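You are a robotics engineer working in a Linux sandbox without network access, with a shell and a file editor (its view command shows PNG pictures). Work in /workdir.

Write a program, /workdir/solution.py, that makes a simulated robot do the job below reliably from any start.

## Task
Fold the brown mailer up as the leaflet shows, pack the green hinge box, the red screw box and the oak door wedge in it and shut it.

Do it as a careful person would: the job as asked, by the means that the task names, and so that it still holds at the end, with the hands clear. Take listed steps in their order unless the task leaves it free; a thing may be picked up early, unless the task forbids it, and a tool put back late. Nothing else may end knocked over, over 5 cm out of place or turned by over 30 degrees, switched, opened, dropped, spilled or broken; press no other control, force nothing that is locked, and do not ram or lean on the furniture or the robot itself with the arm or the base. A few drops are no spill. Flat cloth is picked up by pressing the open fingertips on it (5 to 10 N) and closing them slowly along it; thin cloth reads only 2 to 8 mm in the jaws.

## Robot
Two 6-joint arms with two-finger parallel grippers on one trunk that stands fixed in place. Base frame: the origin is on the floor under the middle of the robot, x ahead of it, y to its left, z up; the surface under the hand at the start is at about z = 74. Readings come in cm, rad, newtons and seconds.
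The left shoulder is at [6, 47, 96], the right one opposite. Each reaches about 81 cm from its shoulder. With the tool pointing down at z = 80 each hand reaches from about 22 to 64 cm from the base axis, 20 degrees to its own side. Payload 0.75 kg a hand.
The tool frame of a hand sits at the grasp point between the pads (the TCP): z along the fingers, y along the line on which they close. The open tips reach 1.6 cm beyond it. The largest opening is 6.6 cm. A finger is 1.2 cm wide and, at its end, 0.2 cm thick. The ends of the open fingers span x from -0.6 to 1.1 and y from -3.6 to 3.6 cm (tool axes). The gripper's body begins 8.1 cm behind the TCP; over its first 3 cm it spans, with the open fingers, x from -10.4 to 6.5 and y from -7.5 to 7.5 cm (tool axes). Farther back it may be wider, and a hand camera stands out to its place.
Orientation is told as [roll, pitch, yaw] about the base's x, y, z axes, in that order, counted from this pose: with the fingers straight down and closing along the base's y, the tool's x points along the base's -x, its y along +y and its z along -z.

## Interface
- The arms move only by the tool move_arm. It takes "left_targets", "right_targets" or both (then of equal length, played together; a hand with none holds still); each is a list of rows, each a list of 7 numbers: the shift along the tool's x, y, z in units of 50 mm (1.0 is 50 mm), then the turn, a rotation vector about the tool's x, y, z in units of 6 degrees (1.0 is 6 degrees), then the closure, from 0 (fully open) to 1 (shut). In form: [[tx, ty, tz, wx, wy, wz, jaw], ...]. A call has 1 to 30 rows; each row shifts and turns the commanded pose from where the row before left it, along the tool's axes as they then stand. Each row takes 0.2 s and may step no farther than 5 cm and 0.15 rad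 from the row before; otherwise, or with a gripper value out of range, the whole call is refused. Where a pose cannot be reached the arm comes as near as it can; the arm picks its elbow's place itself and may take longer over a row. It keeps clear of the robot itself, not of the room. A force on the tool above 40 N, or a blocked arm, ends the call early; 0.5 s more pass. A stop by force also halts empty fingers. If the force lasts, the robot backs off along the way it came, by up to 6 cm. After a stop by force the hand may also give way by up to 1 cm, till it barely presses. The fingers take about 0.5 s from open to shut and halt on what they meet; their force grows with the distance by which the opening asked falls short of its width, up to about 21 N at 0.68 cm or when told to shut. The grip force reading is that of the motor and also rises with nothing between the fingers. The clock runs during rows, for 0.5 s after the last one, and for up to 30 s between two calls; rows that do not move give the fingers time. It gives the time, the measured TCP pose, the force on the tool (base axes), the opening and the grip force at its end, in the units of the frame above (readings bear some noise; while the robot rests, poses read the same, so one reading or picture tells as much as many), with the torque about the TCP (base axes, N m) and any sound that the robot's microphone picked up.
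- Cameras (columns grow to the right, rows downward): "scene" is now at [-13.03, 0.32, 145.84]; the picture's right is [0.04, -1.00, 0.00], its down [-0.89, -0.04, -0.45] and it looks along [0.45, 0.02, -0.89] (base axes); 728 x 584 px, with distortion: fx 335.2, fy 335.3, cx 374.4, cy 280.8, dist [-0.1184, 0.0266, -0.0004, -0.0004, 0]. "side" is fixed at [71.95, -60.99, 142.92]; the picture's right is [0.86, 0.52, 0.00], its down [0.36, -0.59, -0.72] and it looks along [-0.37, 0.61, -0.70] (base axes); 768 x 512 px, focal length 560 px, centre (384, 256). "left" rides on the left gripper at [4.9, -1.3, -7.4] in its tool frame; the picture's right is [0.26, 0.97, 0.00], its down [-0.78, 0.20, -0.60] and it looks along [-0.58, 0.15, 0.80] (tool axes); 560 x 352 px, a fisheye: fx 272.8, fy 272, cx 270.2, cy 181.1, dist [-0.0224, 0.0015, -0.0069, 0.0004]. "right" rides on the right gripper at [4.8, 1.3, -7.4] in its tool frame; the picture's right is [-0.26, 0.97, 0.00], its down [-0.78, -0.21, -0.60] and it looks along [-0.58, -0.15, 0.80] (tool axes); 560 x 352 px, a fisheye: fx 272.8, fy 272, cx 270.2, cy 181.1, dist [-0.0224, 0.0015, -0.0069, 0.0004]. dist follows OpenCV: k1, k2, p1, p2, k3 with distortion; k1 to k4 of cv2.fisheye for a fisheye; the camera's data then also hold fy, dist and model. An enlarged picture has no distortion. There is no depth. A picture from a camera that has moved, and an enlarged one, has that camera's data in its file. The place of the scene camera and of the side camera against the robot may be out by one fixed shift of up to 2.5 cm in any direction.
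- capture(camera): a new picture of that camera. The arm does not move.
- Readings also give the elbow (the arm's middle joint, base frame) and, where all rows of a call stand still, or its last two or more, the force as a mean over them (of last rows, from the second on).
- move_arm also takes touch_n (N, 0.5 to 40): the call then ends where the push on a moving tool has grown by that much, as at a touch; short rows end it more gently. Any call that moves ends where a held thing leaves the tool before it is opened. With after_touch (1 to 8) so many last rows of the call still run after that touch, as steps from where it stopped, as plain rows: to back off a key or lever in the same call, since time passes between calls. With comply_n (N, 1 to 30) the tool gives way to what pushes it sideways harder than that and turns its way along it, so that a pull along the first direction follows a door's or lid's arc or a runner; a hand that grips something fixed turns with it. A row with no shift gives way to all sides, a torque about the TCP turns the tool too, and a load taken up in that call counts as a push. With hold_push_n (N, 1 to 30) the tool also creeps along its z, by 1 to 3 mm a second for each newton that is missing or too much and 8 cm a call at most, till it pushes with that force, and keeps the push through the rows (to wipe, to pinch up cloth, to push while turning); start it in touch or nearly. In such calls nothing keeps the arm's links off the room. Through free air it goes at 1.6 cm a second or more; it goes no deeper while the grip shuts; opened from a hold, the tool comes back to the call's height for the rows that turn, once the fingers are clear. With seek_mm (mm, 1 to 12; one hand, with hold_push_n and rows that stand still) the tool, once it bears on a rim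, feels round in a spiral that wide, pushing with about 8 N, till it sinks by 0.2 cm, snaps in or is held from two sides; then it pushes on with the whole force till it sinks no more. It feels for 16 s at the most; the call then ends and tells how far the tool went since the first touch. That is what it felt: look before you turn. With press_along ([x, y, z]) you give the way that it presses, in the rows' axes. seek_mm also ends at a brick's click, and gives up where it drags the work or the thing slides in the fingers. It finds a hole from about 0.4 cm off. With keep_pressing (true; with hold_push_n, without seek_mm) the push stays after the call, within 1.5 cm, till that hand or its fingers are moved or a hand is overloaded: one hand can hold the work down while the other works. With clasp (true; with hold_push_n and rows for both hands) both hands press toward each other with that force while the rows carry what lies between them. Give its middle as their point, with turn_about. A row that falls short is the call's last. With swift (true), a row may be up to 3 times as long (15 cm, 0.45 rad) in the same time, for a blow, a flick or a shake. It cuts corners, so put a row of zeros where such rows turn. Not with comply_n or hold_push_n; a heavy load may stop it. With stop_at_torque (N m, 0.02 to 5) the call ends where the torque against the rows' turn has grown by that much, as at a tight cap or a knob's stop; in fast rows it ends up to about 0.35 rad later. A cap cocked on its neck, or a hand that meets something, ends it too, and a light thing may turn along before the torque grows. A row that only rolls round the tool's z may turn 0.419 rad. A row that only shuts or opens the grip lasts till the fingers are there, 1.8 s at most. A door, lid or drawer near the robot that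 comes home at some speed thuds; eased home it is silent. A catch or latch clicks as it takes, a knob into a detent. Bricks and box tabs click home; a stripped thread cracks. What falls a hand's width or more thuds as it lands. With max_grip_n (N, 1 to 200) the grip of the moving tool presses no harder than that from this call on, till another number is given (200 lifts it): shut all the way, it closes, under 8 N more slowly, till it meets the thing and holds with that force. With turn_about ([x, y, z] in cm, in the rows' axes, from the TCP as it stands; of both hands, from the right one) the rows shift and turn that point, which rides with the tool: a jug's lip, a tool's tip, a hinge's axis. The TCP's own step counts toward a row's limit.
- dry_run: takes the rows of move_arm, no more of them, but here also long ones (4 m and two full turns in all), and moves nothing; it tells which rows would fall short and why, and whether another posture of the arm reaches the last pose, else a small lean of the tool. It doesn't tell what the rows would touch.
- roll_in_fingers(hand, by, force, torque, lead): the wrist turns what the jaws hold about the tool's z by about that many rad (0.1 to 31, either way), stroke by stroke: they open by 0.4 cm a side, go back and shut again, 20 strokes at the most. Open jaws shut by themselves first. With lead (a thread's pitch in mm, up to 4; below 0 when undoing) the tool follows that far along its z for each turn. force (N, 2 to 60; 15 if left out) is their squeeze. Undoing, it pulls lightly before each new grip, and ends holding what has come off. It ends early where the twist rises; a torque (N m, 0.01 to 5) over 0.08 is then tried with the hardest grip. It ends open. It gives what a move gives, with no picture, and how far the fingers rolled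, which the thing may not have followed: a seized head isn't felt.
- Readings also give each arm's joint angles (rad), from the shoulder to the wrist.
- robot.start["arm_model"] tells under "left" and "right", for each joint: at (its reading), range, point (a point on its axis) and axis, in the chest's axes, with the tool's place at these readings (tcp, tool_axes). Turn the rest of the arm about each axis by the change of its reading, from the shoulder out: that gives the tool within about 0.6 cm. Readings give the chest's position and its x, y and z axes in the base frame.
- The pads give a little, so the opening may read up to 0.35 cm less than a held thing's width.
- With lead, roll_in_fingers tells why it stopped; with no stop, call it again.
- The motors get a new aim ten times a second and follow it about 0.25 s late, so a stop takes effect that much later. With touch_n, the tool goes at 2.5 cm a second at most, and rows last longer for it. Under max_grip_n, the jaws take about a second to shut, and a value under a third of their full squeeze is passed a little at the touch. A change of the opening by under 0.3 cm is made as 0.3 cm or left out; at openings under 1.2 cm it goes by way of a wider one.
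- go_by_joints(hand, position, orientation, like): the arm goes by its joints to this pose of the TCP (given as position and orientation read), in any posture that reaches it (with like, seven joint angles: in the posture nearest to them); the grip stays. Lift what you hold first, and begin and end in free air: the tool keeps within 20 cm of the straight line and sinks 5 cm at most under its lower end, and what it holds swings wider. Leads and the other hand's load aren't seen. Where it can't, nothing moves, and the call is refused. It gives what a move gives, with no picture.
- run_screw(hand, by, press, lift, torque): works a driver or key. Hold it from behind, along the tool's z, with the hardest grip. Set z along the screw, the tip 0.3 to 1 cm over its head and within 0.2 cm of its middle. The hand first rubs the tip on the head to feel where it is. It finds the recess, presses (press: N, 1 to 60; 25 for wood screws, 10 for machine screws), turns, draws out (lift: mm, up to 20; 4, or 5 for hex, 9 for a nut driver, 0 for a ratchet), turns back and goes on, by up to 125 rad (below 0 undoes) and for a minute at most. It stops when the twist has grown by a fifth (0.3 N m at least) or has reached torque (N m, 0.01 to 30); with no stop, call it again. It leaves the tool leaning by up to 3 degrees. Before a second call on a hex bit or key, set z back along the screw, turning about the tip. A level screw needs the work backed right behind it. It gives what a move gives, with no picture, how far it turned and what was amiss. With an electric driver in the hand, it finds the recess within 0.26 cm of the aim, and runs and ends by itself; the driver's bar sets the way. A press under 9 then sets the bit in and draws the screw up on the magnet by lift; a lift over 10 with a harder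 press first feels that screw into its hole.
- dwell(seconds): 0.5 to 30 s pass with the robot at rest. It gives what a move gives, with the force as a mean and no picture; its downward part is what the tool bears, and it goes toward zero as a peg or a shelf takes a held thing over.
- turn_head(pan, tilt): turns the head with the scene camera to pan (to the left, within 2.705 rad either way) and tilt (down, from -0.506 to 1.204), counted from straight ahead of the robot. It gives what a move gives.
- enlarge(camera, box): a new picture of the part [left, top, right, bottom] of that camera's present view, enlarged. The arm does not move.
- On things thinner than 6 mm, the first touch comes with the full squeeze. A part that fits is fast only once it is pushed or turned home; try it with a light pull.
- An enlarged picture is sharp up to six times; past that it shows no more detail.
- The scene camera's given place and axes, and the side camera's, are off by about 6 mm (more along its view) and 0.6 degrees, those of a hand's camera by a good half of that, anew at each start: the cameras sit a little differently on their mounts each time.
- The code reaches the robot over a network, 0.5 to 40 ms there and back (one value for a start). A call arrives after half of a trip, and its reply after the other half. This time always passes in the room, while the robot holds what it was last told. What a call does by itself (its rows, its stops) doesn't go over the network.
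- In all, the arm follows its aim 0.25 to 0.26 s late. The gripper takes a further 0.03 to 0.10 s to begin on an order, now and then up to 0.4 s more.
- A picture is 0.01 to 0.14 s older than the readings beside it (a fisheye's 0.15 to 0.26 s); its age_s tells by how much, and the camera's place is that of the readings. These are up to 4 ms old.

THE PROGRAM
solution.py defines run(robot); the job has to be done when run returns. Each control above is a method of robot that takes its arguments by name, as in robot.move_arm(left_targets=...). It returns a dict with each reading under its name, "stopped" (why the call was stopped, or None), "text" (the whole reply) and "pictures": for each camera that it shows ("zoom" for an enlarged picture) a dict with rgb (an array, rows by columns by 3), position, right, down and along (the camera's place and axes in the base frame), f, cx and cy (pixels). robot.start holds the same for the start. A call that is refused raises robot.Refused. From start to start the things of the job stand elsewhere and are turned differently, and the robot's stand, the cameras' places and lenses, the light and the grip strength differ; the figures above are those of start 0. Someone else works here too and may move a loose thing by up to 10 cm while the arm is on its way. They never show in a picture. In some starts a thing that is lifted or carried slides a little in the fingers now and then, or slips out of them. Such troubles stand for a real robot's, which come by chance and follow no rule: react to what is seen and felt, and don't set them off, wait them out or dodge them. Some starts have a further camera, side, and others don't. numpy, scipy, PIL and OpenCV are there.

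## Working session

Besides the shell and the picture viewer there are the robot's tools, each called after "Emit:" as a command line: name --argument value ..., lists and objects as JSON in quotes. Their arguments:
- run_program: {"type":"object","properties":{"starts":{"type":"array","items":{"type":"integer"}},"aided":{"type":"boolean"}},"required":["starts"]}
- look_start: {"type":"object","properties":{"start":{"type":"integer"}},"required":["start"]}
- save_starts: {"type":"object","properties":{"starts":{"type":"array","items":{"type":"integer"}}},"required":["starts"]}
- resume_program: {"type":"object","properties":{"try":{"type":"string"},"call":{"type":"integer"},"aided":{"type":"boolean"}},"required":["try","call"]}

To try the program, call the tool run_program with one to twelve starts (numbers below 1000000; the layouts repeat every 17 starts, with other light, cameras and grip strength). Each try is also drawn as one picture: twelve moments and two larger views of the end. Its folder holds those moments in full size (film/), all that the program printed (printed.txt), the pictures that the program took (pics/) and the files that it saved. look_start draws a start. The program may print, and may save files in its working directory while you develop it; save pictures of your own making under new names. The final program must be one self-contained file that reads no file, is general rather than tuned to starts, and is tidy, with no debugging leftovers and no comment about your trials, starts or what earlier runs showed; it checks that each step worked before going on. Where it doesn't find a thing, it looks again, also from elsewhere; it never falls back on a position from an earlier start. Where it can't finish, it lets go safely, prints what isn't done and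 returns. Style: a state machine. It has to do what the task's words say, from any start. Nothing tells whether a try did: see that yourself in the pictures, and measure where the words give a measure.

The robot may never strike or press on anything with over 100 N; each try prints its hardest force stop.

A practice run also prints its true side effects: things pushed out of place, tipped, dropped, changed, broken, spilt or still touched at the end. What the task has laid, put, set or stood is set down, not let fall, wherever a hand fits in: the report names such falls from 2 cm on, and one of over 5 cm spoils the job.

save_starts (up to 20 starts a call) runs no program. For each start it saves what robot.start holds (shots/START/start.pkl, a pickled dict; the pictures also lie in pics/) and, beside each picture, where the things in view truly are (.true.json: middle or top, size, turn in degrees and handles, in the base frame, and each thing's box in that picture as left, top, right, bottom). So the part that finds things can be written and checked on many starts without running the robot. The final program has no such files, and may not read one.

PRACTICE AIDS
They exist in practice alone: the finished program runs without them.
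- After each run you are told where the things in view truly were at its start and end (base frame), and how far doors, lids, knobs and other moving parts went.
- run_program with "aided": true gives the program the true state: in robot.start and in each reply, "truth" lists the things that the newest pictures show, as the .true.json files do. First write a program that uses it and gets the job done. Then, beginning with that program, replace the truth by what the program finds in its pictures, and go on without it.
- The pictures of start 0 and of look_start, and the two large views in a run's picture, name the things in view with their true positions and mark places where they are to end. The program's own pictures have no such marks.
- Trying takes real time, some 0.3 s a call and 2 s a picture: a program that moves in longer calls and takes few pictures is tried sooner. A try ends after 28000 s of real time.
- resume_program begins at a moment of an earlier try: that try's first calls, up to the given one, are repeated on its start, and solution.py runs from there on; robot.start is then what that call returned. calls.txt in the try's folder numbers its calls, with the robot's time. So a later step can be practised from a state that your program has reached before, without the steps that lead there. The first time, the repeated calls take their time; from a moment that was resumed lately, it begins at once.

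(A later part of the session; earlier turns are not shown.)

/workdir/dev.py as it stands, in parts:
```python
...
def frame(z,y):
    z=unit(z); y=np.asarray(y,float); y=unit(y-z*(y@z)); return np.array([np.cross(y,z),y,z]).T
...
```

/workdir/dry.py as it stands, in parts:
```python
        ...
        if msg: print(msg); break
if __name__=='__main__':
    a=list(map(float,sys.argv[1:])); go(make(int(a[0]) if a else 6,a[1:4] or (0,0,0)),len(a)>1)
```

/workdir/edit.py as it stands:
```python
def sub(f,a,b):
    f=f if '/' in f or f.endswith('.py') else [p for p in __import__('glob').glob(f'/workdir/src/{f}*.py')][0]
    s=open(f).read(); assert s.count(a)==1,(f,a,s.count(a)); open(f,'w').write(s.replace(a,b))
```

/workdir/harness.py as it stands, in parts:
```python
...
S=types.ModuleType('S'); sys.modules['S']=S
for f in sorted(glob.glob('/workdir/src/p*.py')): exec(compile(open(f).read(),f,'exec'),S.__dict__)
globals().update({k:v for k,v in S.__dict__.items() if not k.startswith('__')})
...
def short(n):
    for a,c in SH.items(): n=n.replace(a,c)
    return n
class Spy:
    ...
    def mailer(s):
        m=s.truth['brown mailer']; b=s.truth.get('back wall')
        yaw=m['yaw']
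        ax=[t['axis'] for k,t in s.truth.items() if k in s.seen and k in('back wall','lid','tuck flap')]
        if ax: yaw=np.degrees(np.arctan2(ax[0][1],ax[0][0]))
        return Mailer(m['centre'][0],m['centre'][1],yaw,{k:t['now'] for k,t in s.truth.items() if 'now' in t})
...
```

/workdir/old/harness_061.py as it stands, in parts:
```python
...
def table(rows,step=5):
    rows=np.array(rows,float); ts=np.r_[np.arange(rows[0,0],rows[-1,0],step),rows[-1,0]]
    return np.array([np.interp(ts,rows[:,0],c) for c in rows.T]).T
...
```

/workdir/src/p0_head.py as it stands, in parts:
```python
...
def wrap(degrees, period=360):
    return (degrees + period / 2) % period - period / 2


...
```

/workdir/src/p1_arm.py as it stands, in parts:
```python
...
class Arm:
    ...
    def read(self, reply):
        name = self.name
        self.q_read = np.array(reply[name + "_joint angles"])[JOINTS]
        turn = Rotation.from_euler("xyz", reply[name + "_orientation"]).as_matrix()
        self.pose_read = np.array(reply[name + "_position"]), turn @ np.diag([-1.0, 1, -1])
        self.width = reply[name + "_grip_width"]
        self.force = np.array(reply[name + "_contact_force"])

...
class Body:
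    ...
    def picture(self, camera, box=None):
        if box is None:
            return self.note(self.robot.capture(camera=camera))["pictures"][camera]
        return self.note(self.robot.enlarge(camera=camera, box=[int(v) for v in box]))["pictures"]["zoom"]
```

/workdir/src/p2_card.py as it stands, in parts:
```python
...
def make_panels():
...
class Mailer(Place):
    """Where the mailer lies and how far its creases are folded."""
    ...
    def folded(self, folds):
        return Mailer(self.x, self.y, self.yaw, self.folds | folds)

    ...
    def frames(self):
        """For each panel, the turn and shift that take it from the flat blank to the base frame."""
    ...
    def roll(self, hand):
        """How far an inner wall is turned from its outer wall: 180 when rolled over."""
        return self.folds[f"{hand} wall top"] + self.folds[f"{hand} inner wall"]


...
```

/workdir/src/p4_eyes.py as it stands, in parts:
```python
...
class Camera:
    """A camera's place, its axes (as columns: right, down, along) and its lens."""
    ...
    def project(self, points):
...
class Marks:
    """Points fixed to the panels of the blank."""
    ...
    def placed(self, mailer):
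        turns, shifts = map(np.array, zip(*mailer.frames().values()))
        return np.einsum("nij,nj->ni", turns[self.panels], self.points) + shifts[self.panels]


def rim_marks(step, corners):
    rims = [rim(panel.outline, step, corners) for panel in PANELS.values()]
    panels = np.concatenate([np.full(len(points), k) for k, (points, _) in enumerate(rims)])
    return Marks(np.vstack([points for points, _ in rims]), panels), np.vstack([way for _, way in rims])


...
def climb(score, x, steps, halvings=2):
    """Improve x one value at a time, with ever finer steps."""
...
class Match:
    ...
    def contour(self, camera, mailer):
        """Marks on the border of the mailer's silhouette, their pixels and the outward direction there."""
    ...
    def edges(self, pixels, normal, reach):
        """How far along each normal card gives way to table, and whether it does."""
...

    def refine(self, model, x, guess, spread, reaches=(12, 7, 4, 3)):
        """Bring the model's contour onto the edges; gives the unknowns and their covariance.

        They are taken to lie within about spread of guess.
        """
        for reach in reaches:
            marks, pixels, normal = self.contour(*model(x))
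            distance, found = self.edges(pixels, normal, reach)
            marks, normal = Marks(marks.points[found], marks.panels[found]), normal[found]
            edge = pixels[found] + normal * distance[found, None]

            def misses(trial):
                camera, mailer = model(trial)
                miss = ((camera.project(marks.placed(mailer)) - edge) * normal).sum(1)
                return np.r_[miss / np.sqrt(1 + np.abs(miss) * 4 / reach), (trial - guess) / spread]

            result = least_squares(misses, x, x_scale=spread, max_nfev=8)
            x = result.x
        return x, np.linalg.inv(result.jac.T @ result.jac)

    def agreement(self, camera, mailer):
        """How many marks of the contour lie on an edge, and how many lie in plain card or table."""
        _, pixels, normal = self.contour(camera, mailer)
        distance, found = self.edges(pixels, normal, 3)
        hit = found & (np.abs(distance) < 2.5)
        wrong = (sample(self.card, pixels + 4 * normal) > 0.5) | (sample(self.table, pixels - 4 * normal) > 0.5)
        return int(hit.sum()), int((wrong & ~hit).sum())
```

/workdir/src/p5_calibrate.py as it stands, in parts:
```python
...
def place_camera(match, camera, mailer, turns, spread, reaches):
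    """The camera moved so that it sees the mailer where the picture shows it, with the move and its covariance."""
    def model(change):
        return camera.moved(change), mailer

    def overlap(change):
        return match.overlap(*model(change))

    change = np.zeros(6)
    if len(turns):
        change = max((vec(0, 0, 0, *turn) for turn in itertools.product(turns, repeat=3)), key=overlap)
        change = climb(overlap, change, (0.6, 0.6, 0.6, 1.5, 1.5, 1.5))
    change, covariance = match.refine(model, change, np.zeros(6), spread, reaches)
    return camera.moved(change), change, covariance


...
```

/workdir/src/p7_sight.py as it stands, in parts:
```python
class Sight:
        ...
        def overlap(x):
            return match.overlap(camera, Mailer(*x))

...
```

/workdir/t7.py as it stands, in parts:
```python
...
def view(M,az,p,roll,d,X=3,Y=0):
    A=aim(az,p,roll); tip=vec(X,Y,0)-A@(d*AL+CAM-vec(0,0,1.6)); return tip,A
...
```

View /workdir/v/a.png

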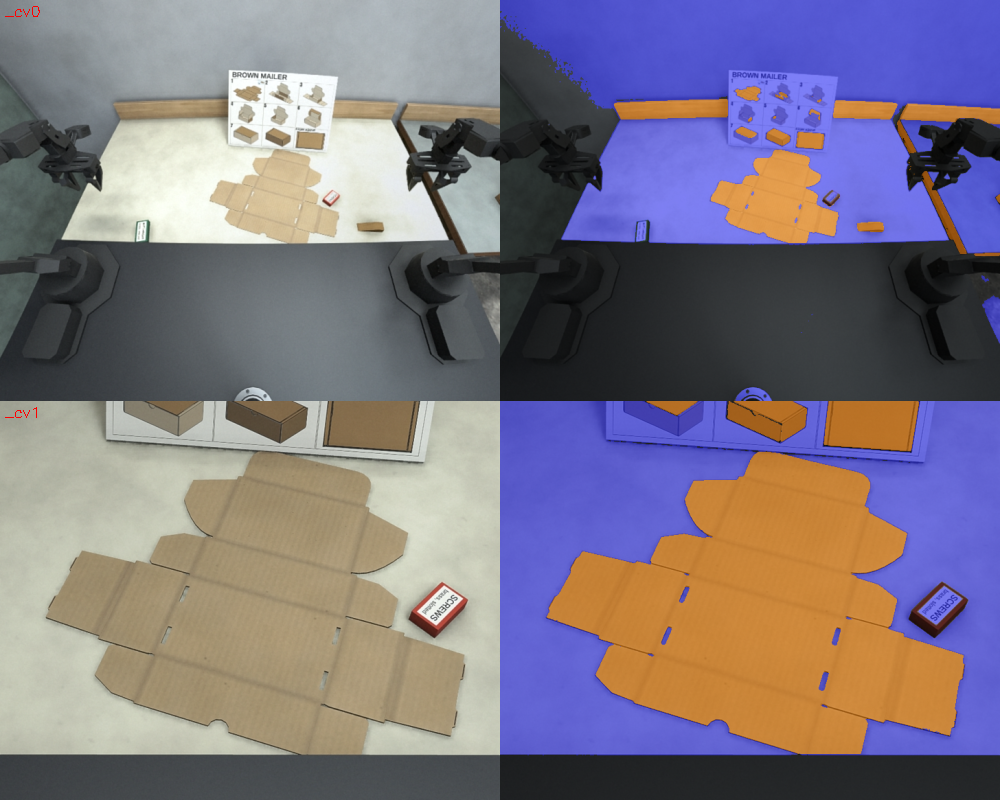

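```bash
cd /workdir; python3 - <<'E'
from edit import sub
sub('p2','''    def frames(self):
        """For each panel, the turn and shift that take it from the flat blank to the base frame."""
        out = {"floor": (self.axes, self.origin)}
        for name, panel in PANELS.items():
            if panel.parent:
                turn, shift = out[panel.parent]
                fold = rot(panel.axis * np.radians(self.folds[name]))
                out[name] = turn @ fold, shift + turn @ (panel.point - fold @ panel.point)
        return out
''','''    def frames(self):
        """For each panel, the turn and shift that take it from the flat blank to the base frame."""
        return dict(zip(PANELS, zip(*self.placing)))

    @cached_property
    def placing(self):
        """The same as two arrays."""
        out = {"floor": (self.axes, self.origin)}
        for name, angle in self.folds.items():
            (turn, shift), (fold, step) = out[PANELS[name].parent], hinged(name, angle)
            out[name] = turn @ fold, shift + turn @ step
        return tuple(map(np.array, zip(*out.values())))
''')
sub('p2','''PANELS = make_panels()
''','''PANELS = make_panels()


@lru_cache(4096)
def hinged(name, angle):
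    """The turn and shift of a panel that is folded by an angle."""
    fold = rot(PANELS[name].axis * np.radians(angle))
    return fold, PANELS[name].point - fold @ PANELS[name].point
''')
sub('p0','from collections import Counter, namedtuple\n','from collections import Counter, namedtuple\nfrom functools import cached_property, lru_cache\n')
sub('p4','turns, shifts = map(np.array, zip(*mailer.frames().values()))','turns, shifts = mailer.placing')
E
cat > src/p4b_folds.py <<'E'
# --------------------------------------------------------------------------
# Seeing how the mailer is folded
# --------------------------------------------------------------------------

CELL = 0.4          # the size of the cells in which pictures are judged
BEARINGS = 6        # how many directions of an edge are told apart
FLAT_CORNER, FLAT_SCALE = vec(-24, -13), 10


def cut_marks():
    """Points on the cut edges of the panels, and a little further along them."""
    marks, ways = rim_marks(0.35, False)
    cut = np.ones(len(ways), bool)
    for k, panel in list(enumerate(PANELS.values()))[1:]:
        on_crease = np.linalg.norm(np.cross(marks.points - panel.point, panel.axis), axis=1) < 0.05
        cut &= ~(on_crease & np.isin(marks.panels, (k, list(PANELS).index(panel.parent))))
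    return (Marks((marks.points + ahead * ways)[cut], marks.panels[cut]) for ahead in (0, 0.1))


def flat_map():
    """The number of the panel at each point of the flat blank."""
    numbers = np.full((43 * FLAT_SCALE, 48 * FLAT_SCALE), 255, np.uint8)
    for k, panel in enumerate(PANELS.values()):
        cv2.fillPoly(numbers, [((panel.outline[:, :2] - FLAT_CORNER) * FLAT_SCALE).astype(np.int32)], k)
    return numbers


CUTS, CUTS_AHEAD = cut_marks()
FLAT_MAP = flat_map()


def in_sight(points, eye, mailer):
    """Which points no panel hides from an eye."""
    turns, shifts = mailer.placing
    flat = (np.vstack([points, eye]) - shifts[:, None]) @ turns - vec(*FLAT_CORNER, CARD / 2)
    panel, point = np.nonzero(flat[:, :-1, 2] * np.sign(flat[:, -1:, 2]) < -0.1)
    far, near = flat[panel, point], flat[panel, -1]
    crossing = (far + (near - far) * (far[:, 2] / (far[:, 2] - near[:, 2]))[:, None])[:, :2] * FLAT_SCALE
    x, y = np.clip(crossing, 0, np.subtract(FLAT_MAP.shape[::-1], 1)).astype(int).T
    return np.bincount(point[FLAT_MAP[y, x] == panel], minlength=len(points)) == 0


class View(Match):
    """A picture of the mailer that also shows its edges where card lies before card."""

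    def __init__(self, camera, mailer):
        super().__init__(camera.picture, shrink=CELL * camera.picture["f"] / np.linalg.norm(camera.place - mailer.origin - 3 * UP))
        self.camera = camera
        rows, columns = self.evidence.shape
        light = cv2.resize(self.light, (3 * columns, 3 * rows), interpolation=cv2.INTER_AREA)
        dx, dy = (cv2.Sobel(light, -1, *order) / 8 for order in ((1, 0), (0, 1)))
        self.lines = []
        for angle in np.arange(BEARINGS) * 180 / BEARINGS:
            across = np.abs(dy * cos(angle) - dx * sin(angle)) - 0.7 * np.abs(dx * cos(angle) + dy * sin(angle))
            self.lines.append(cv2.dilate(np.clip(across / TUNE['g'], 0, 1), np.ones((3, 3)))[1::3, 1::3])
        self.lines = np.array(self.lines) - TUNE['base']

    def outline(self, mailer):
        """Cells with an edge less cells without one, where the mailer's cut edges should show."""
        points = CUTS.placed(mailer)
        seen = in_sight(points, self.camera.place, mailer)
        here, ahead = self.camera.project(points[seen]), self.camera.project(CUTS_AHEAD.placed(mailer)[seen])
        bearing = np.round(np.arctan2(*(ahead - here).T[::-1]) / np.pi * BEARINGS) % BEARINGS
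        cells = np.c_[bearing, (here[:, ::-1] + 0.5) // self.shrink].astype(int)
        cells = cells[((cells >= 0) & (cells < self.lines.shape)).all(1)]
        return self.lines.ravel()[np.unique(np.ravel_multi_index(cells.T, self.lines.shape))].sum()

    def score(self, mailer):
        return self.overlap(self.camera, mailer) + TUNE['w'] * self.outline(mailer)

TUNE=dict(g=0.05,base=0.4,w=2)
E
python3 - <<'E'
from edit import sub
sub('p4_eyes','''self.card, self.table, self.blue = card.astype(np.float32), colours.table.astype(np.float32), colours.blue
''','''self.card, self.table = card.astype(np.float32), colours.table.astype(np.float32)
        self.blue, self.light = colours.blue, colours.light
''')
E
sed -i "s#glob.glob('/workdir/src/p\*.py')#glob.glob('/workdir/src/p*.py')#" harness.py; python3 -c "
import glob; print(sorted(glob.glob('/workdir/src/p*.py')))"
cat > pe.py <<'E'
"""Perception tests on recorded pictures."""
from harness import *
import time
def load(f):
    d=pickle.load(open(f,'rb')); d['f']=f
    d['cams']={k:Camera({**p,'rgb':cv2.imdecode(p['rgb'],1)},pl,ax) for k,(p,pl,ax) in d['cams'].items()}
    for k in('guess','true'):
        m=d[k]
        if m is not None: d[k]=Mailer(m.x,m.y,m.yaw,{n:v for n,v in m.folds.items() if n in PANELS})
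    return d
def files(pat,kind):
    return [f for f in sorted(glob.glob(f'runs/{pat}/obs_*.pkl')) if pickle.load(open(f,'rb'))['kind']==kind]
def draw(cams,ms,out='v/a.png',width=620):
    ims=[]
    for c in cams:
        im=np.ascontiguousarray(c.picture['rgb'][...,::-1]); z=2
        im=cv2.resize(im,None,fx=z,fy=z)
        for m,col in zip(ms,((0,255,0),(0,0,255),(255,0,0))):
            P=S.EDGE_POINTS.placed(m); P=P[in_sight(P,c.place,m)]
            for u,v in c.project(P): cv2.circle(im,(int((u+.5)*z),int((v+.5)*z)),2,col,-1)
        if c.picture.get('model')=='fisheye': im=im[:,240:880]
        ims.append(cv2.resize(im,(int(im.shape[1]*480/im.shape[0]),480),interpolation=cv2.INTER_AREA))
    im=np.hstack(ims)
    if out: cv2.imwrite(out,im)
    return im
def stack(ims,out='v/a.png'):
    w=max(i.shape[1] for i in ims); cv2.imwrite(out,np.vstack([np.pad(i,((0,0),(0,w-i.shape[1]),(0,0))) for i in ims]))
E
python3 - <<'E'
from pe import *
fs=files('073_start8','inspect')
ims=[]
for k in (12,25):
    d=load(fs[k]); T=d['true']; t=time.time(); vs=[View(c,T) for c in d['cams'].values()]; print('prep',time.time()-t,[v.evidence.shape for v in vs],len(CUTS.points))
    t=time.time()
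    for i in range(50): m=T.folded({'lid':i}); [v.overlap(v.camera,m) for v in vs]
    print('ov',(time.time()-t)/50); t=time.time()
    for i in range(50): m=T.folded({'lid':i}); [v.outline(m) for v in vs]
    print('ol',(time.time()-t)/50)
    for n in ('left front ear','left back ear','right back ear','front wall') if k==12 else ('left lid wing','right lid wing','tuck flap'):
        print(n,round(T.folds[n])); A=range(-20,131,10); ms=[T.folded({n:a}) for a in A]
        o=np.array([sum(v.overlap(v.camera,m) for v in vs) for m in ms]); l=np.array([sum(v.outline(m) for v in vs) for m in ms])
        print('  ',(o-o.max()).round().astype(int)); print('  ',(l-l.max()).round().astype(int))
    ims.append(draw(d['cams'].values(),[T],None))
stack(ims)
E
```

```text
['/workdir/src/p0_head.py', '/workdir/src/p1_arm.py', '/workdir/src/p2_card.py', '/workdir/src/p3_room.py', '/workdir/src/p4_eyes.py', '/workdir/src/p4b_folds.py', '/workdir/src/p5_calibrate.py', '/workdir/src/p6_table.py', '/workdir/src/p7_sight.py', '/workdir/src/p8_bench.py', '/workdir/src/p9_job.py']
prep 0.17212224006652832 [(125, 200), (125, 199), (106, 133)] 570
ov 0.0007321453094482422
ol 0.002451024055480957
left front ear 88
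   [-155  -73  -14   -6   -7   -9   -9  -10   -4   -3   -3    0    0    0    0    0]
   [-69 -59 -39 -52 -64 -61 -56 -49 -40 -26  -4   0 -21 -38 -48 -55]
left back ear -13
   [   0  -32 -100 -143 -186 -213 -225 -228 -239 -245 -248 -257 -268 -264 -264 -264]
   [ -4   0 -34 -59 -66 -66 -75 -73 -70 -60 -57 -52 -58 -67 -66 -67]
right back ear 92
   [-254 -234 -194 -145 -105  -92  -76  -63  -45  -35  -20    0   -1   -3   -5   -8]
   [-72 -58 -69 -72 -66 -71 -76 -66 -51 -44 -20   0 -25 -32 -44 -53]
front wall 87
   [-1527 -1549 -1536 -1457 -1340 -1200 -1015  -794  -544  -361  -173     0   -86   -85   -85   -85]
   [-188 -185 -168 -184 -185 -172 -182 -164 -132 -155 -119    0  -97 -136 -153 -152]
prep 0.14072370529174805 [(126, 201), (125, 198), (54, 68)] 570
ov 0.0005317449569702149
ol 0.0026593494415283205
left lid wing 88
   [-332 -228 -135 -129 -153 -151 -129  -99  -74  -52  -12   -1    0   -4  -12  -27]
   [-52 -42 -21 -24 -20 -25 -30 -30 -23 -19  -4   0 -12 -14 -16 -25]
right lid wing 88
   [-315 -196 -123 -141 -157 -141 -122 -100  -77  -53  -25    0   -6   -6  -13  -26]
   [-42 -32 -15 -24 -21 -26 -29 -35 -26 -13  -5   0  -7  -3  -9 -23]
tuck flap -1
   [-479 -441 -335 -186 -146  -56    0  -21  -80 -121 -149 -141 -120 -109 -113 -130]
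   [-35 -40 -52 -39 -31 -13   0 -23 -20 -40 -52 -44 -51 -39 -27 -13]
```

View /workdir/v/a.png

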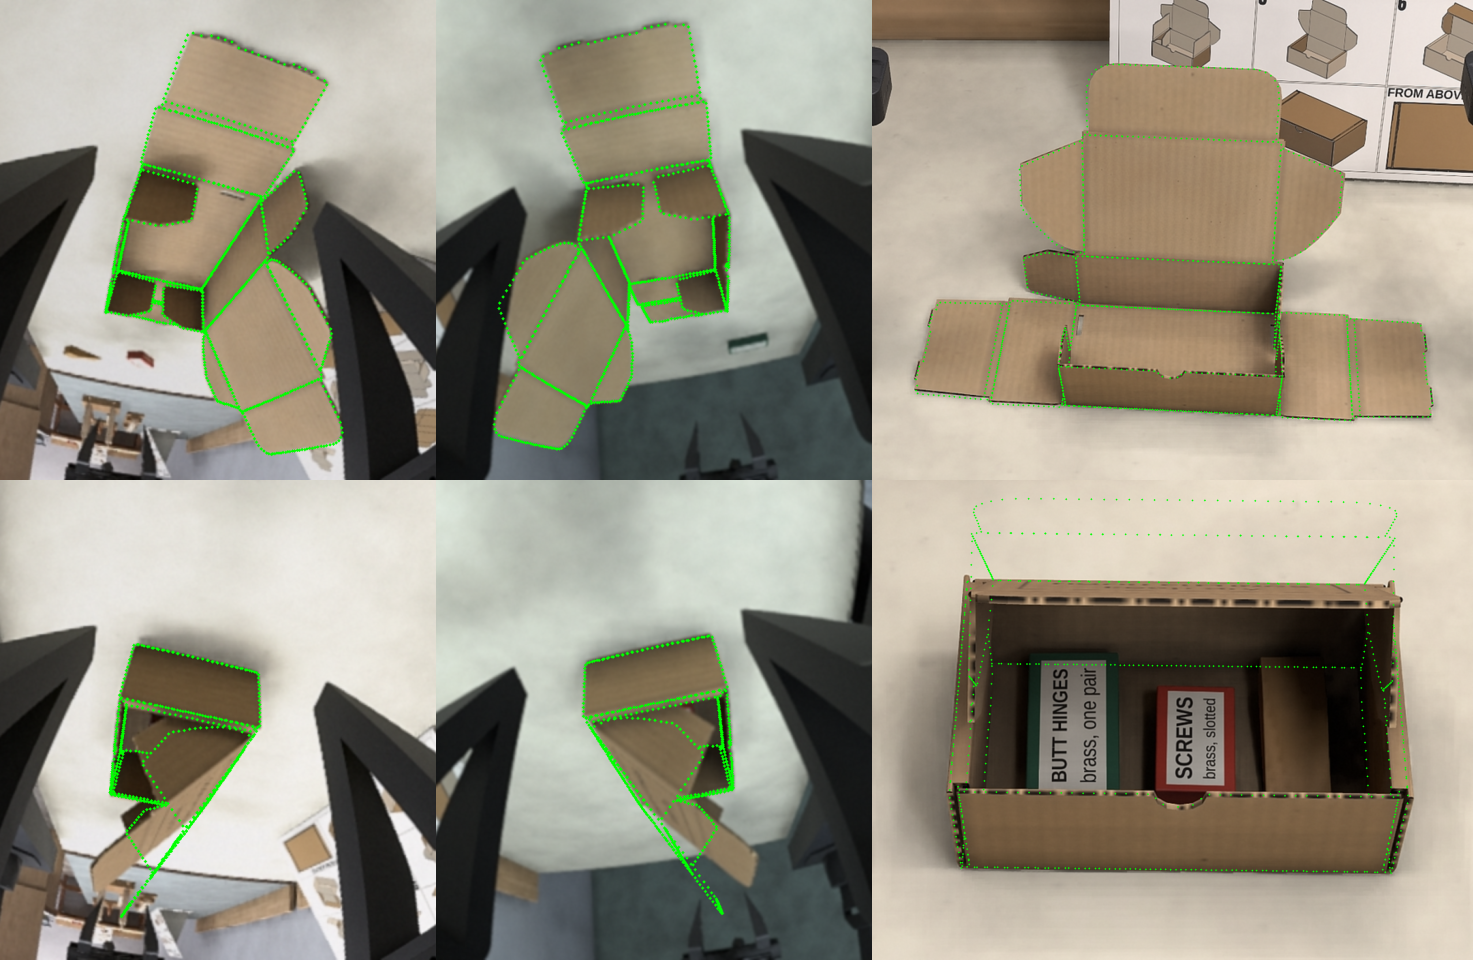

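```bash
cd /workdir; cat >> src/p4b_folds.py <<'E'


# The folds that are searched together, and the angles tried for each; a side's two upper creases bend alike.
SEARCHES = [{"back wall": range(0, 101, 12), "lid": range(-24, 97, 12)}, {"front wall": range(0, 101, 10)},
            *({f"{hand} outer wall": range(0, 91, 15), f"{hand} inner wall": range(0, 91, 10)} for hand in HANDS),
            *({f"{hand} {panel}": range(-40, 141, 10)} for hand in HANDS for panel in ("front ear", "back ear", "lid wing")),
            {"tuck flap": range(-20, 121, 10)}]
FOLDS = [name for search in SEARCHES for name in search]


def mailer_of(x):
    folds = dict(zip(FOLDS, x[3:]))
    return Mailer(*x[:3], folds | {f"{hand} wall top": folds[f"{hand} inner wall"] for hand in HANDS})


def unknowns_of(mailer):
    folds = mailer.folds | {f"{hand} inner wall": mailer.roll(hand) / 2 for hand in HANDS}
    return vec(mailer.x, mailer.y, mailer.yaw, *(folds[name] for name in FOLDS))


def fit_folds(views, guess):
    """The place and the folds that best explain some views, as unknowns; what they don't show stays as guessed."""
    def score(x):
        mailer = mailer_of(x)
        return sum(view.score(mailer) for view in views) - TUNE['p'] * np.minimum(np.abs(x - guess)[3:], 40).sum()

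    steps = np.diag([0.5, 0.5, 2] + [6.0] * len(FOLDS))
    pairs = [steps[3 + FOLDS.index(name)] - steps[3 + FOLDS.index(child)] for name in FOLDS for child in FOLDS
             if child == {"back wall": "lid", "lid": "tuck flap"}.get(name, name.replace("outer", "inner")) != name]
    x = climb(score, guess, steps[:3] * 4, 3)
    for search in SEARCHES:
        trials = np.tile(x, (np.prod([len(angles) for angles in search.values()]) + 1, 1))
        trials[1:, [3 + FOLDS.index(name) for name in search]] = list(itertools.product(*search.values()))
        x = max(trials, key=score)
    return climb(score, x, np.vstack([steps, pairs]))
TUNE['p']=0.5
E
python3 - <<'E'
from edit import sub
sub('p4_eyes','''    """Improve x one value at a time, with ever finer steps."""
    best, steps = score(x), np.diag(steps).astype(float)
''','''    """Improve x by ever finer steps: one for each of its values, or rows of them."""
    best, steps = score(x), np.array(np.diag(steps) if np.ndim(steps) == 1 else steps, float)
''')
E
cat > pe1.py <<'E'
from pe import *
from multiprocessing import Pool
def one(f):
    d=load(f); T,G=d['true'],d['guess']; t=time.time()
    vs=[View(c,G) for c in d['cams'].values()]
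    x=fit_folds(vs,unknowns_of(G)); t=time.time()-t
    sc=[sum(v.score(mailer_of(y)) for v in vs) for y in (x,unknowns_of(T))]
    return f,d['state'],d['tilt'],x,unknowns_of(T),unknowns_of(G),t,sc
if __name__=='__main__':
    cv2.setNumThreads(1)
    fs=[f for p in sys.argv[1:] for f in files(p,'inspect')]
    R=Pool(2).map(one,fs); pickle.dump(R,open('pe1.pkl','wb'))
    for f,st,tilt,x,T,G,t,sc in R:
        e=x-T; bad=[f'{short(n)}{x[3+k]:.0f}/{T[3+k]:.0f}/{G[3+k]:.0f}' for k,n in enumerate(FOLDS) if abs(e[3+k])>(5 if 'ear' not in n else 9)]
        if bad or abs(e[:2]).max()>0.3 or abs(wrap(e[2]))>1.5: print(f[5:-4].replace('_start','s').replace('/obs',''),st[:18],e[:3].round(1),*bad,f'ds{sc[0]-sc[1]:.0f}',f'TILT{tilt}' if tilt>2 else '')
    E=np.array([r[3]-r[4] for r in R]); print(len(R),'median',np.median(abs(E),0),'t',np.mean([r[6] for r in R]))
E
export OMP_NUM_THREADS=1; time python3 pe1.py 073_start8 073_start16 073_start1
```

```text
073s8_01_002 calibrate [0. 0. 0.] lFE74/-0/0 ds61 
073s8_05_011 lift_wing [0.1 0.1 0.1] F6/0/0 ds32 
073s8_07_016 slide_blank  [ 0.1 -0.  -0. ] TK-12/-0/-0 ds173 
073s8_10_025 fold_front_wall [-0.   0.1 -0.7] TK-8/-0/-0 ds22 
073s8_16_043 raise_side left [0.1 0.1 0. ] rO-6/0/0 rI6/0/0 ds63 
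073s8_19_052 square_walls [ 0.  -0.  -0.2] lid0/-6/-22 ds29 
073s8_20_054 roll_sides [ 1.1 -0.  -1. ] B96/88/88 lid-22/-6/-6 F77/86/87 TK6/-0/-0 ds999 
073s8_21_056 press_ridge left [ 0.3 -0.1 -0.1] lO97/90/90 rBE118/90/90 ds150 
073s8_22_058 press_ridge right [-0.2  0.  -0.1] B84/89/87 lid0/-8/-8 lBE101/90/90 rBE116/90/90 ds-6 
073s8_23_061 pack green hinge b [ 0.1  0.  -0.5] rBE120/90/90 ds210 
073s8_24_064 pack oak door wedg [ 0. -0.  0.] lFE78/90/90 lBE102/90/90 rBE103/90/90 ds114 
073s8_25_067 pack red screw box [0. 0. 0.] lFE80/90/90 rBE118/90/90 ds105 
073s8_26_069 fold_wings [-0.1 -0.   0.3] lid38/30/38 lFE107/90/90 lBE78/90/90 lW94/88/87 rFE114/90/90 rBE117/90/90 rW93/88/87 TK10/-1/0 ds1134 
073s8_27_072 crease_tuck_flap [ 0.1 -0.   0.1] lid26/35/30 lFE116/90/90 lBE119/90/90 rFE102/90/90 rBE114/90/90 rW80/86/88 TK8/-1/-1 ds109 
073s8_28_075 crease_tuck_flap [ 0.1 -0.   0.3] lBE130/90/90 rBE101/90/90 ds180 
073s8_29_078 tuck_in [0.1 0.  0. ] lI42/90/90 lFE78/90/90 rFE80/90/90 rW144/89/88 ds170 
073s8_30_081 press_lid [ 0.1 -0.2 -0.1] lW78/89/89 rFE80/90/90 ds183 
073s16_04_008 place_blank [-0.1 -0.1 -0.5] rO6/0/-0 rI-6/0/0 ds49 
073s16_06_014 raise_lid [-0.  -0.1 -0.4] rW-6/0/0 TK-10/-0/0 ds27 
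073s16_07_016 slide_blank  [ 0.1 -0.2  0. ] lW12/17/17 TK-10/-0/-0 ds154 
073s16_08_019 fold_back_wall [-0.  -0.2 -0.2] TK7/-0/-0 ds-10 
073s16_09_022 lift_front_wall [ 0.1  0.1 -0.6] lO-7/0/0 lI8/0/0 ds110 
073s16_10_025 fold_front_wall [ 0.2 -0.  -0.6] lO-6/0/0 lI6/0/0 ds2 
073s16_11_028 fold_ear right fro [ 0.1 -0.2 -0.1] TK-6/-0/-0 ds139 
073s16_12_031 fold_ear right bac [-0.2 -0.1 -0.1] rO6/0/0 rI-6/0/0 ds-38 
073s16_13_034 fold_ear left fron [ 0.2 -0.1 -0.6] lO-6/0/0 ds39 
073s16_14_037 fold_ear left back [0.  0.  0.3] TK6/-0/-0 ds56 
073s16_17_046 curl_side right [ 0.  -0.1  0. ] TK-6/-0/-0 ds106 
073s16_19_052 square_walls [-0.1 -0.2  0. ] lid2/-6/-9 TK-6/-0/-0 ds3 
073s16_20_054 roll_sides [ 0.5 -0.2  0.1] B96/88/88 lid-24/-6/-6 TK8/-0/-0 ds907 
073s16_21_056 press_ridge left [ 0.2 -0.2  0.1] lFE77/90/90 lBE106/90/90 rBE117/90/90 TK-7/-1/-0 ds137 
073s16_22_058 press_ridge right [ 0.1 -0.2  0.1] lBE106/90/90 rFE100/90/90 rBE114/90/90 TK5/-1/-1 ds178 
073s16_23_061 pack green hinge b [ 0.  -0.1 -0.3] lO100/90/90 lFE77/90/90 lBE80/90/90 rBE102/90/90 ds173 
073s16_24_064 pack oak door wedg [ 0.   0.  -0.3] lBE100/90/90 rFE78/90/90 rBE100/90/90 ds155 
073s16_25_067 pack red screw box [ 0.   0.  -0.2] rFE100/90/90 rBE117/90/90 ds163 
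073s16_26_069 fold_wings [-0.  -0.2 -0.2] B94/89/90 lid38/29/38 lI47/90/90 lFE77/90/90 lW78/88/87 rFE120/90/90 rBE107/90/90 rW82/88/87 TK6/-1/0 ds1412 
073s16_27_072 crease_tuck_flap [ 0.2 -0.2  0.1] lid36/42/29 lI48/90/90 lFE78/90/90 rFE122/90/90 rBE108/90/90 ds101 
073s16_28_075 crease_tuck_flap [ 0.1  0.  -0.1] lid38/43/42 lI47/90/90 rI48/90/90 lFE78/90/90 ds188 
073s16_29_078 tuck_in [ 0.  -0.1 -0.1] lI96/90/90 rO100/90/90 rI96/90/90 ds185 
073s16_30_081 press_lid [ 0.  -0.2 -0.1] rO102/90/90 lFE80/90/90 lBE78/90/90 rBE80/90/90 rW82/88/89 ds241 
073s1_01_002 calibrate [ 0.   0.  -0.3] TK6/-0/0 ds68 
073s1_02_004 set_aside green hi [-0.  -0.2 -0.8] TK9/-0/-0 ds35 
073s1_03_006 set_aside red scre [0.2 0.  0. ] lO-6/0/0 lI6/0/0 ds108 
073s1_04_008 set_aside oak door [0. 0. 0.] TK10/-0/-0 ds129 
073s1_05_010 place_blank [ 0.1  0.  -0.4] rW-6/0/0 ds109 
073s1_06_012 place_blank [-0.2 -0.  -1. ] rI6/-0/-0 ds125 
073s1_10_021 lift_wing [0.1 0.  0.4] rO-6/0/0 rI6/0/0 ds19 
073s1_11_024 raise_lid [ 0.1  0.2 -0.3] TK-6/-1/0 ds34 
073s1_13_029 fold_back_wall [-0.   0.2 -0.7] lI6/0/0 ds71 
073s1_14_032 lift_front_wall [ 0.   0.1 -0.9] lO-8/0/0 lI8/0/0 TK-8/-1/-1 ds141 
073s1_16_038 fold_ear right fro [ 0.2  0.1 -0.8] lO-9/0/0 lI9/0/0 TK-7/-1/-1 ds30 
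073s1_17_041 fold_ear right bac [-0.2  0.3 -0.3] lI6/0/0 TK14/-1/-1 ds-39 
073s1_18_044 fold_ear left fron [ 0.1  0.2 -0.3] lO-6/0/0 TK-7/-1/-1 ds52 
073s1_19_047 fold_ear left back [-0.2  0.  -0.6] TK8/-1/-1 ds28 
073s1_20_050 curl_side left [0.1 0.  0.4] TK-7/-1/-1 ds50 
073s1_22_056 curl_side right [ 0.   0.  -0.6] TK-7/-1/-1 ds137 
073s1_23_059 raise_side right [ 0.   0.  -0.1] TK-8/-1/-1 ds147 
073s1_25_064 roll_sides [ 1.6 -0.   0. ] B96/88/88 lid-28/-8/-8 F72/86/87 lI88/49/90 rO45/51/90 rI90/48/90 lFE10/88/88 lBE53/85/92 rBE20/85/91 TK-8/-1/-1 ds1327 
073s1_26_067 square_walls [-0.2  0.2 -0.6] lW20/14/32 TK10/-1/-1 ds42 
073s1_27_069 roll_sides [ 0.2 -0.   0.1] rFE98/86/86 ds25 
073s1_29_074 roll_sides [0.2 0.2 0.1] F85/91/87 rFE97/86/86 rBE76/89/89 ds102 
073s1_31_079 roll_sides [ 0.5  0.9 -6.9] B0/88/88 lid-18/0/0 F102/86/87 lO112/52/90 lI-28/50/90 rO111/52/90 rI-27/51/90 lBE24/88/91 lW-16/13/12 rBE31/88/89 rW4/-1/-1 TK116/-1/-1 ds3221 TILT77
073s1_32_081 square_walls [6.5 0.2 2.5] B72/88/88 lid84/0/0 lO75/51/52 lI44/50/50 rI100/51/51 lFE58/88/88 lBE8/88/88 lW7/13/13 rBE77/88/88 rW16/-1/-1 TK10/-1/-1 ds4817 TILT78
073s1_33_083 roll_sides [6.8 0.7 0.2] lid72/0/0 F80/88/88 lO87/52/90 lI96/50/90 rO30/52/90 rI28/51/90 lFE64/88/88 lBE30/88/88 lW4/13/13 ds4826 TILT84
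93 median [0.07 0.05 0.19 0.5  0.1  1.2  1.9  3.   1.5  1.9  1.9  1.5  1.5  2.2  1.5  1.5  3.  ] t 2.4889397057153846
real	2m0.465s
user	3m44.430s
sys	0m0.997s
```

```bash
cd /workdir; export OMP_NUM_THREADS=1; python3 - <<'E'
from pe import *
R={r[0]:r for r in pickle.load(open('pe1.pkl','rb'))}
ims=[]
for f in ('runs/073_start8/obs_20_054.pkl','runs/073_start1/obs_25_064.pkl'):
    d=load(f); ims.append(draw(d['cams'].values(),[d['true'],mailer_of(R[f][3])],None)); print(d['seen'])
stack(ims)
E
```

```text
{'oak door wedge', 'right front ear', 'left lid wing', 'left inner wall', 'left front ear', 'right outer wall', 'right inner wall', 'left wall top', 'green hinge box', 'right lid wing', 'inside', 'red screw box', 'right wall top', 'left outer wall', 'right back ear', 'brown mailer'}
{'right front ear', 'left lid wing', 'left inner wall', 'left front ear', 'right outer wall', 'right inner wall', 'left wall top', 'green hinge box', 'right lid wing', 'inside', 'red screw box', 'brown mailer', 'right wall top', 'left outer wall', 'right back ear', 'oak door wedge'}
```

View /workdir/v/a.png

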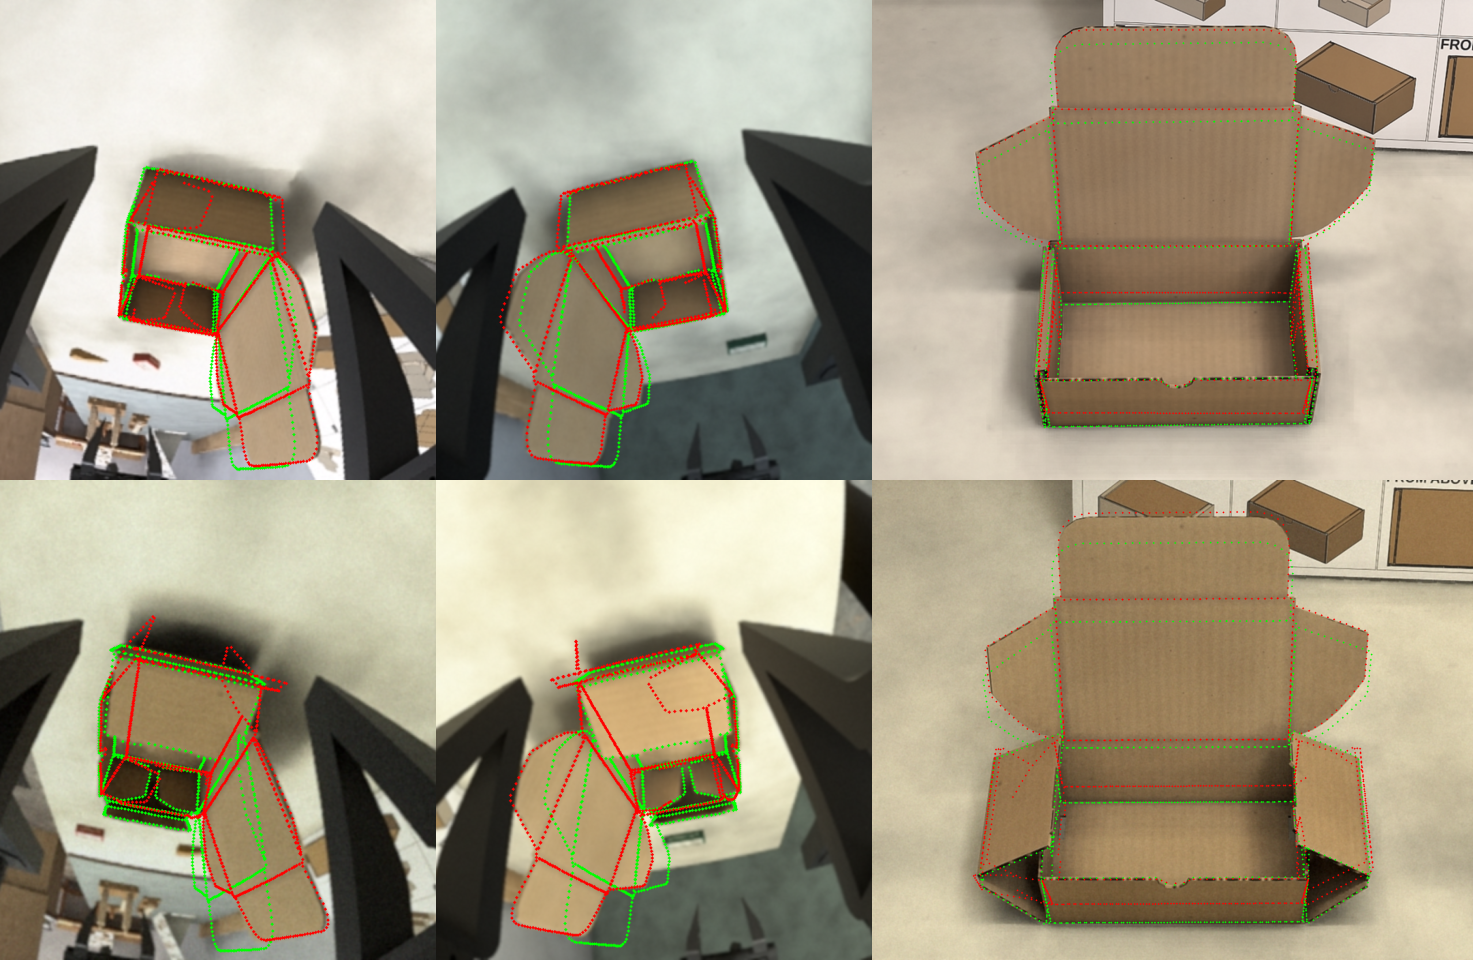

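```bash
cd /workdir; export OMP_NUM_THREADS=1; python3 - <<'E'
from edit import sub
s=open('src/p4_eyes.py').read()
a=s.index('    def refine(self, model, x, guess, spread'); b=s.index('    def agreement(')
s=s[:a]+'''    def misses(self, model, x, reach):
        """A function of the unknowns: by how many pixels the contour misses the edges that lie near it at x."""
        marks, pixels, normal = self.contour(*model(x))
        distance, found = self.edges(pixels, normal, reach)
        marks, normal = Marks(marks.points[found], marks.panels[found]), normal[found]
        edge = pixels[found] + normal * distance[found, None]

        def at(trial):
            camera, mailer = model(trial)
            miss = ((camera.project(marks.placed(mailer)) - edge) * normal).sum(1)
            return miss / np.sqrt(1 + np.abs(miss) * 4 / reach)

        return at

'''+s[b:]+'''

def refine(models, guess, spread, reaches):
    """Bring contours onto edges, for a model to each match; gives the unknowns and their covariance.

    They are taken to lie within about spread of guess.
    """
    x = guess
    for reach in reaches:
        misses = [match.misses(model, x, reach) for match, model in models.items()]
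        result = least_squares(lambda trial: np.concatenate([(trial - guess) / spread, *(at(trial) for at in misses)]),
                               x, x_scale=spread, max_nfev=6)
        x = result.x
    return x, np.linalg.inv(result.jac.T @ result.jac)
'''
s=s.replace('''def refine(models, guess, spread, reaches):''','''def refine(models, x, spread, reaches, guess=None):''').replace('''    x = guess
    for reach in reaches:''','''    guess = x if guess is None else guess
    for reach in reaches:''').replace("They are taken to lie within about spread of guess.","They are taken to lie within about spread of the guess, or of where they start.")
open('src/p4_eyes.py','w').write(s)
sub('p5','match.refine(model, change, np.zeros(6), spread, reaches)','refine({match: model}, change, spread, reaches, np.zeros(6))')
s=open('src/p4b_folds.py').read()
a=s.index('def cut_marks'); b=s.index('def flat_map')
s=s[:a]+'''def line_marks():
    """Points on the cut edges and the creases, and points a little further along them."""
    marks, ways = rim_marks(0.38, False)
    keep = np.ones(len(ways), bool)
    for panel in list(PANELS.values())[1:]:
        on_crease = np.linalg.norm(np.cross(marks.points - panel.point, panel.axis), axis=1) < 0.05
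        keep &= ~(on_crease & (marks.panels == list(PANELS).index(panel.parent)))
    return (Marks((marks.points + ahead * ways)[keep], marks.panels[keep]) for ahead in (0, 0.1))


'''+s[b:]
s=s.replace('CUTS, CUTS_AHEAD = cut_marks()','LINES, LINES_AHEAD = line_marks()').replace('CUTS_AHEAD','LINES_AHEAD').replace('CUTS.','LINES.').replace("mailer's cut edges should","mailer's edges should")
a=s.index('def fit_folds')
s=s[:a]+'''def fit_mailer(views, expected, fixed=()):
    """The mailer that best explains some views; fixed folds, and those they don't show, stay as expected."""
    def score(x):
        mailer = mailer_of(x)
        return sum(view.score(mailer) for view in views) - TUNE['p'] * np.minimum(np.abs(x - guess)[3:], 40).sum()

    guess = unknowns_of(expected)
    free = np.array([True] * 3 + [name not in fixed for name in FOLDS])
    steps = np.diag([0.5, 0.5, 2] + [6.0] * len(FOLDS))
    models = {view: lambda x, view=view: (view.camera, mailer_of(x)) for view in views}
    x = climb(score, guess, steps[:3] * 8, 2)
    for _ in range(3):
        start = x
        for search in SEARCHES:
            if not set(search) & set(fixed):
                trials = np.tile(x, (np.prod([len(angles) for angles in search.values()]) + 1, 1))
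                trials[1:, [3 + FOLDS.index(name) for name in search]] = list(itertools.product(*search.values()))
                x = max(trials, key=score)
        x = climb(score, x, steps[free], 1)
        x = max(x, refine(models, x, steps.diagonal() * np.where(free, 1, 0.01), (12, 7, 4))[0], key=lambda t: score(t) + TUNE['r'] * (t is not x))
        if np.abs(x - start)[3:].max() < 13 and np.abs(x - guess)[:2].max() < 0.7 or score(x) < score(start) + 50:
            break
    return mailer_of(x)
TUNE.update(p=1.2,r=300)
'''
open('src/p4b_folds.py','w').write(s)
s=open('pe1.py').read()
s=s.replace("x=fit_folds(vs,unknowns_of(G))","x=unknowns_of(fit_mailer(vs,G,fixed_of(d)))").replace("def one(f):",'''def fixed_of(d):
    st=d['state']
    if st.split()[0] in('pack','fold_wings','crease_tuck_flap','tuck_in','press_lid'): return [n for n in FOLDS if 'wall' in n and n!='back wall' or 'ear' in n]
    if st.split()[0] in('press_ridge','pinch_sides','roll_sides'): return [n for n in FOLDS if 'ear' in n]
    return ()
def one(f):''')
open('pe1.py','w').write(s)
E
time python3 pe1.py 073_start8 073_start16 073_start1
```

```text
073s8_07_016 slide_blank  [ 0.1  0.  -0.2] TK-6/-0/-0 ds90 
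073s8_20_054 roll_sides [ 0.  -0.1 -0.3] lI81/90/90 rI70/90/90 ds1129 
073s8_22_058 press_ridge right [ 0.  -0.1 -0.2] lI83/90/90 ds-30 
073s8_26_069 fold_wings [-0. -0.  0.] lid41/30/38 rW83/88/87 ds1201 
073s8_29_078 tuck_in [ 0.1 -0.1 -0.2] TK97/102/104 ds-41 
073s16_07_016 slide_blank  [ 0.  -0.  -0.2] TK-11/-0/-0 ds69 
073s16_10_025 fold_front_wall [-0.  -0.  -0.2] lW11/17/17 TK-6/-0/-0 ds-41 
073s16_20_054 roll_sides [ 0.  -0.1 -0. ] lI77/90/90 ds825 
073s16_21_056 press_ridge left [ 0.  -0.1 -0.1] rI72/90/90 ds-19 
073s16_22_058 press_ridge right [ 0.  -0.1 -0.1] rI73/90/90 ds11 
073s16_26_069 fold_wings [-0.  -0.1 -0. ] lid44/29/38 ds1464 
073s1_06_012 place_blank [-0.1  0.1 -0.5] lI6/0/0 ds124 
073s1_11_024 raise_lid [-0.   0.2 -0.3] TK20/-1/0 ds12 
073s1_12_026 slide_blank  [ 0.   0.1 -0.2] TK15/-1/-1 ds9 
073s1_13_029 fold_back_wall [-0.   0.1 -0.6] TK-6/-1/-1 ds62 
073s1_15_035 fold_front_wall [-0.   0.1 -0.5] TK-7/-1/-1 ds65 
073s1_16_038 fold_ear right fro [-0.   0.1 -0.5] TK-6/-1/-1 ds40 
073s1_18_044 fold_ear left fron [-0.   0.1 -0.2] TK-7/-1/-1 ds-28 
073s1_25_064 roll_sides [ 0.   0.1 -0.6] B81/88/88 lid-15/-8/-8 ds2043 
073s1_31_079 roll_sides [-4.4  0.3 -0.2] B-1/88/88 lO93/52/90 lI93/50/90 rO86/52/90 rI92/51/90 ds3175 TILT77
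073s1_32_081 square_walls [ 6.9 -0.4 -0.5] lid45/0/0 F76/88/86 lO35/51/52 lI61/50/50 rI98/51/51 rW5/-1/-1 TK61/-1/-1 ds5327 TILT78
073s1_33_083 roll_sides [ 7.6 -2.4 29.7] B71/85/88 lid98/0/0 F105/88/88 lO115/52/90 lI-21/50/90 rO80/52/90 rI99/51/90 lW4/13/13 rW111/-1/-1 TK-34/-1/-1 ds4190 TILT84
93 median [0.03 0.05 0.22 0.66 0.87 0.33 0.41 0.6  0.37 0.45 0.5  0.47 0.84 0.48 0.42 0.84 2.27] t 3.1228376793605026
real	2m46.355s
user	4m35.853s
sys	0m1.304s
```

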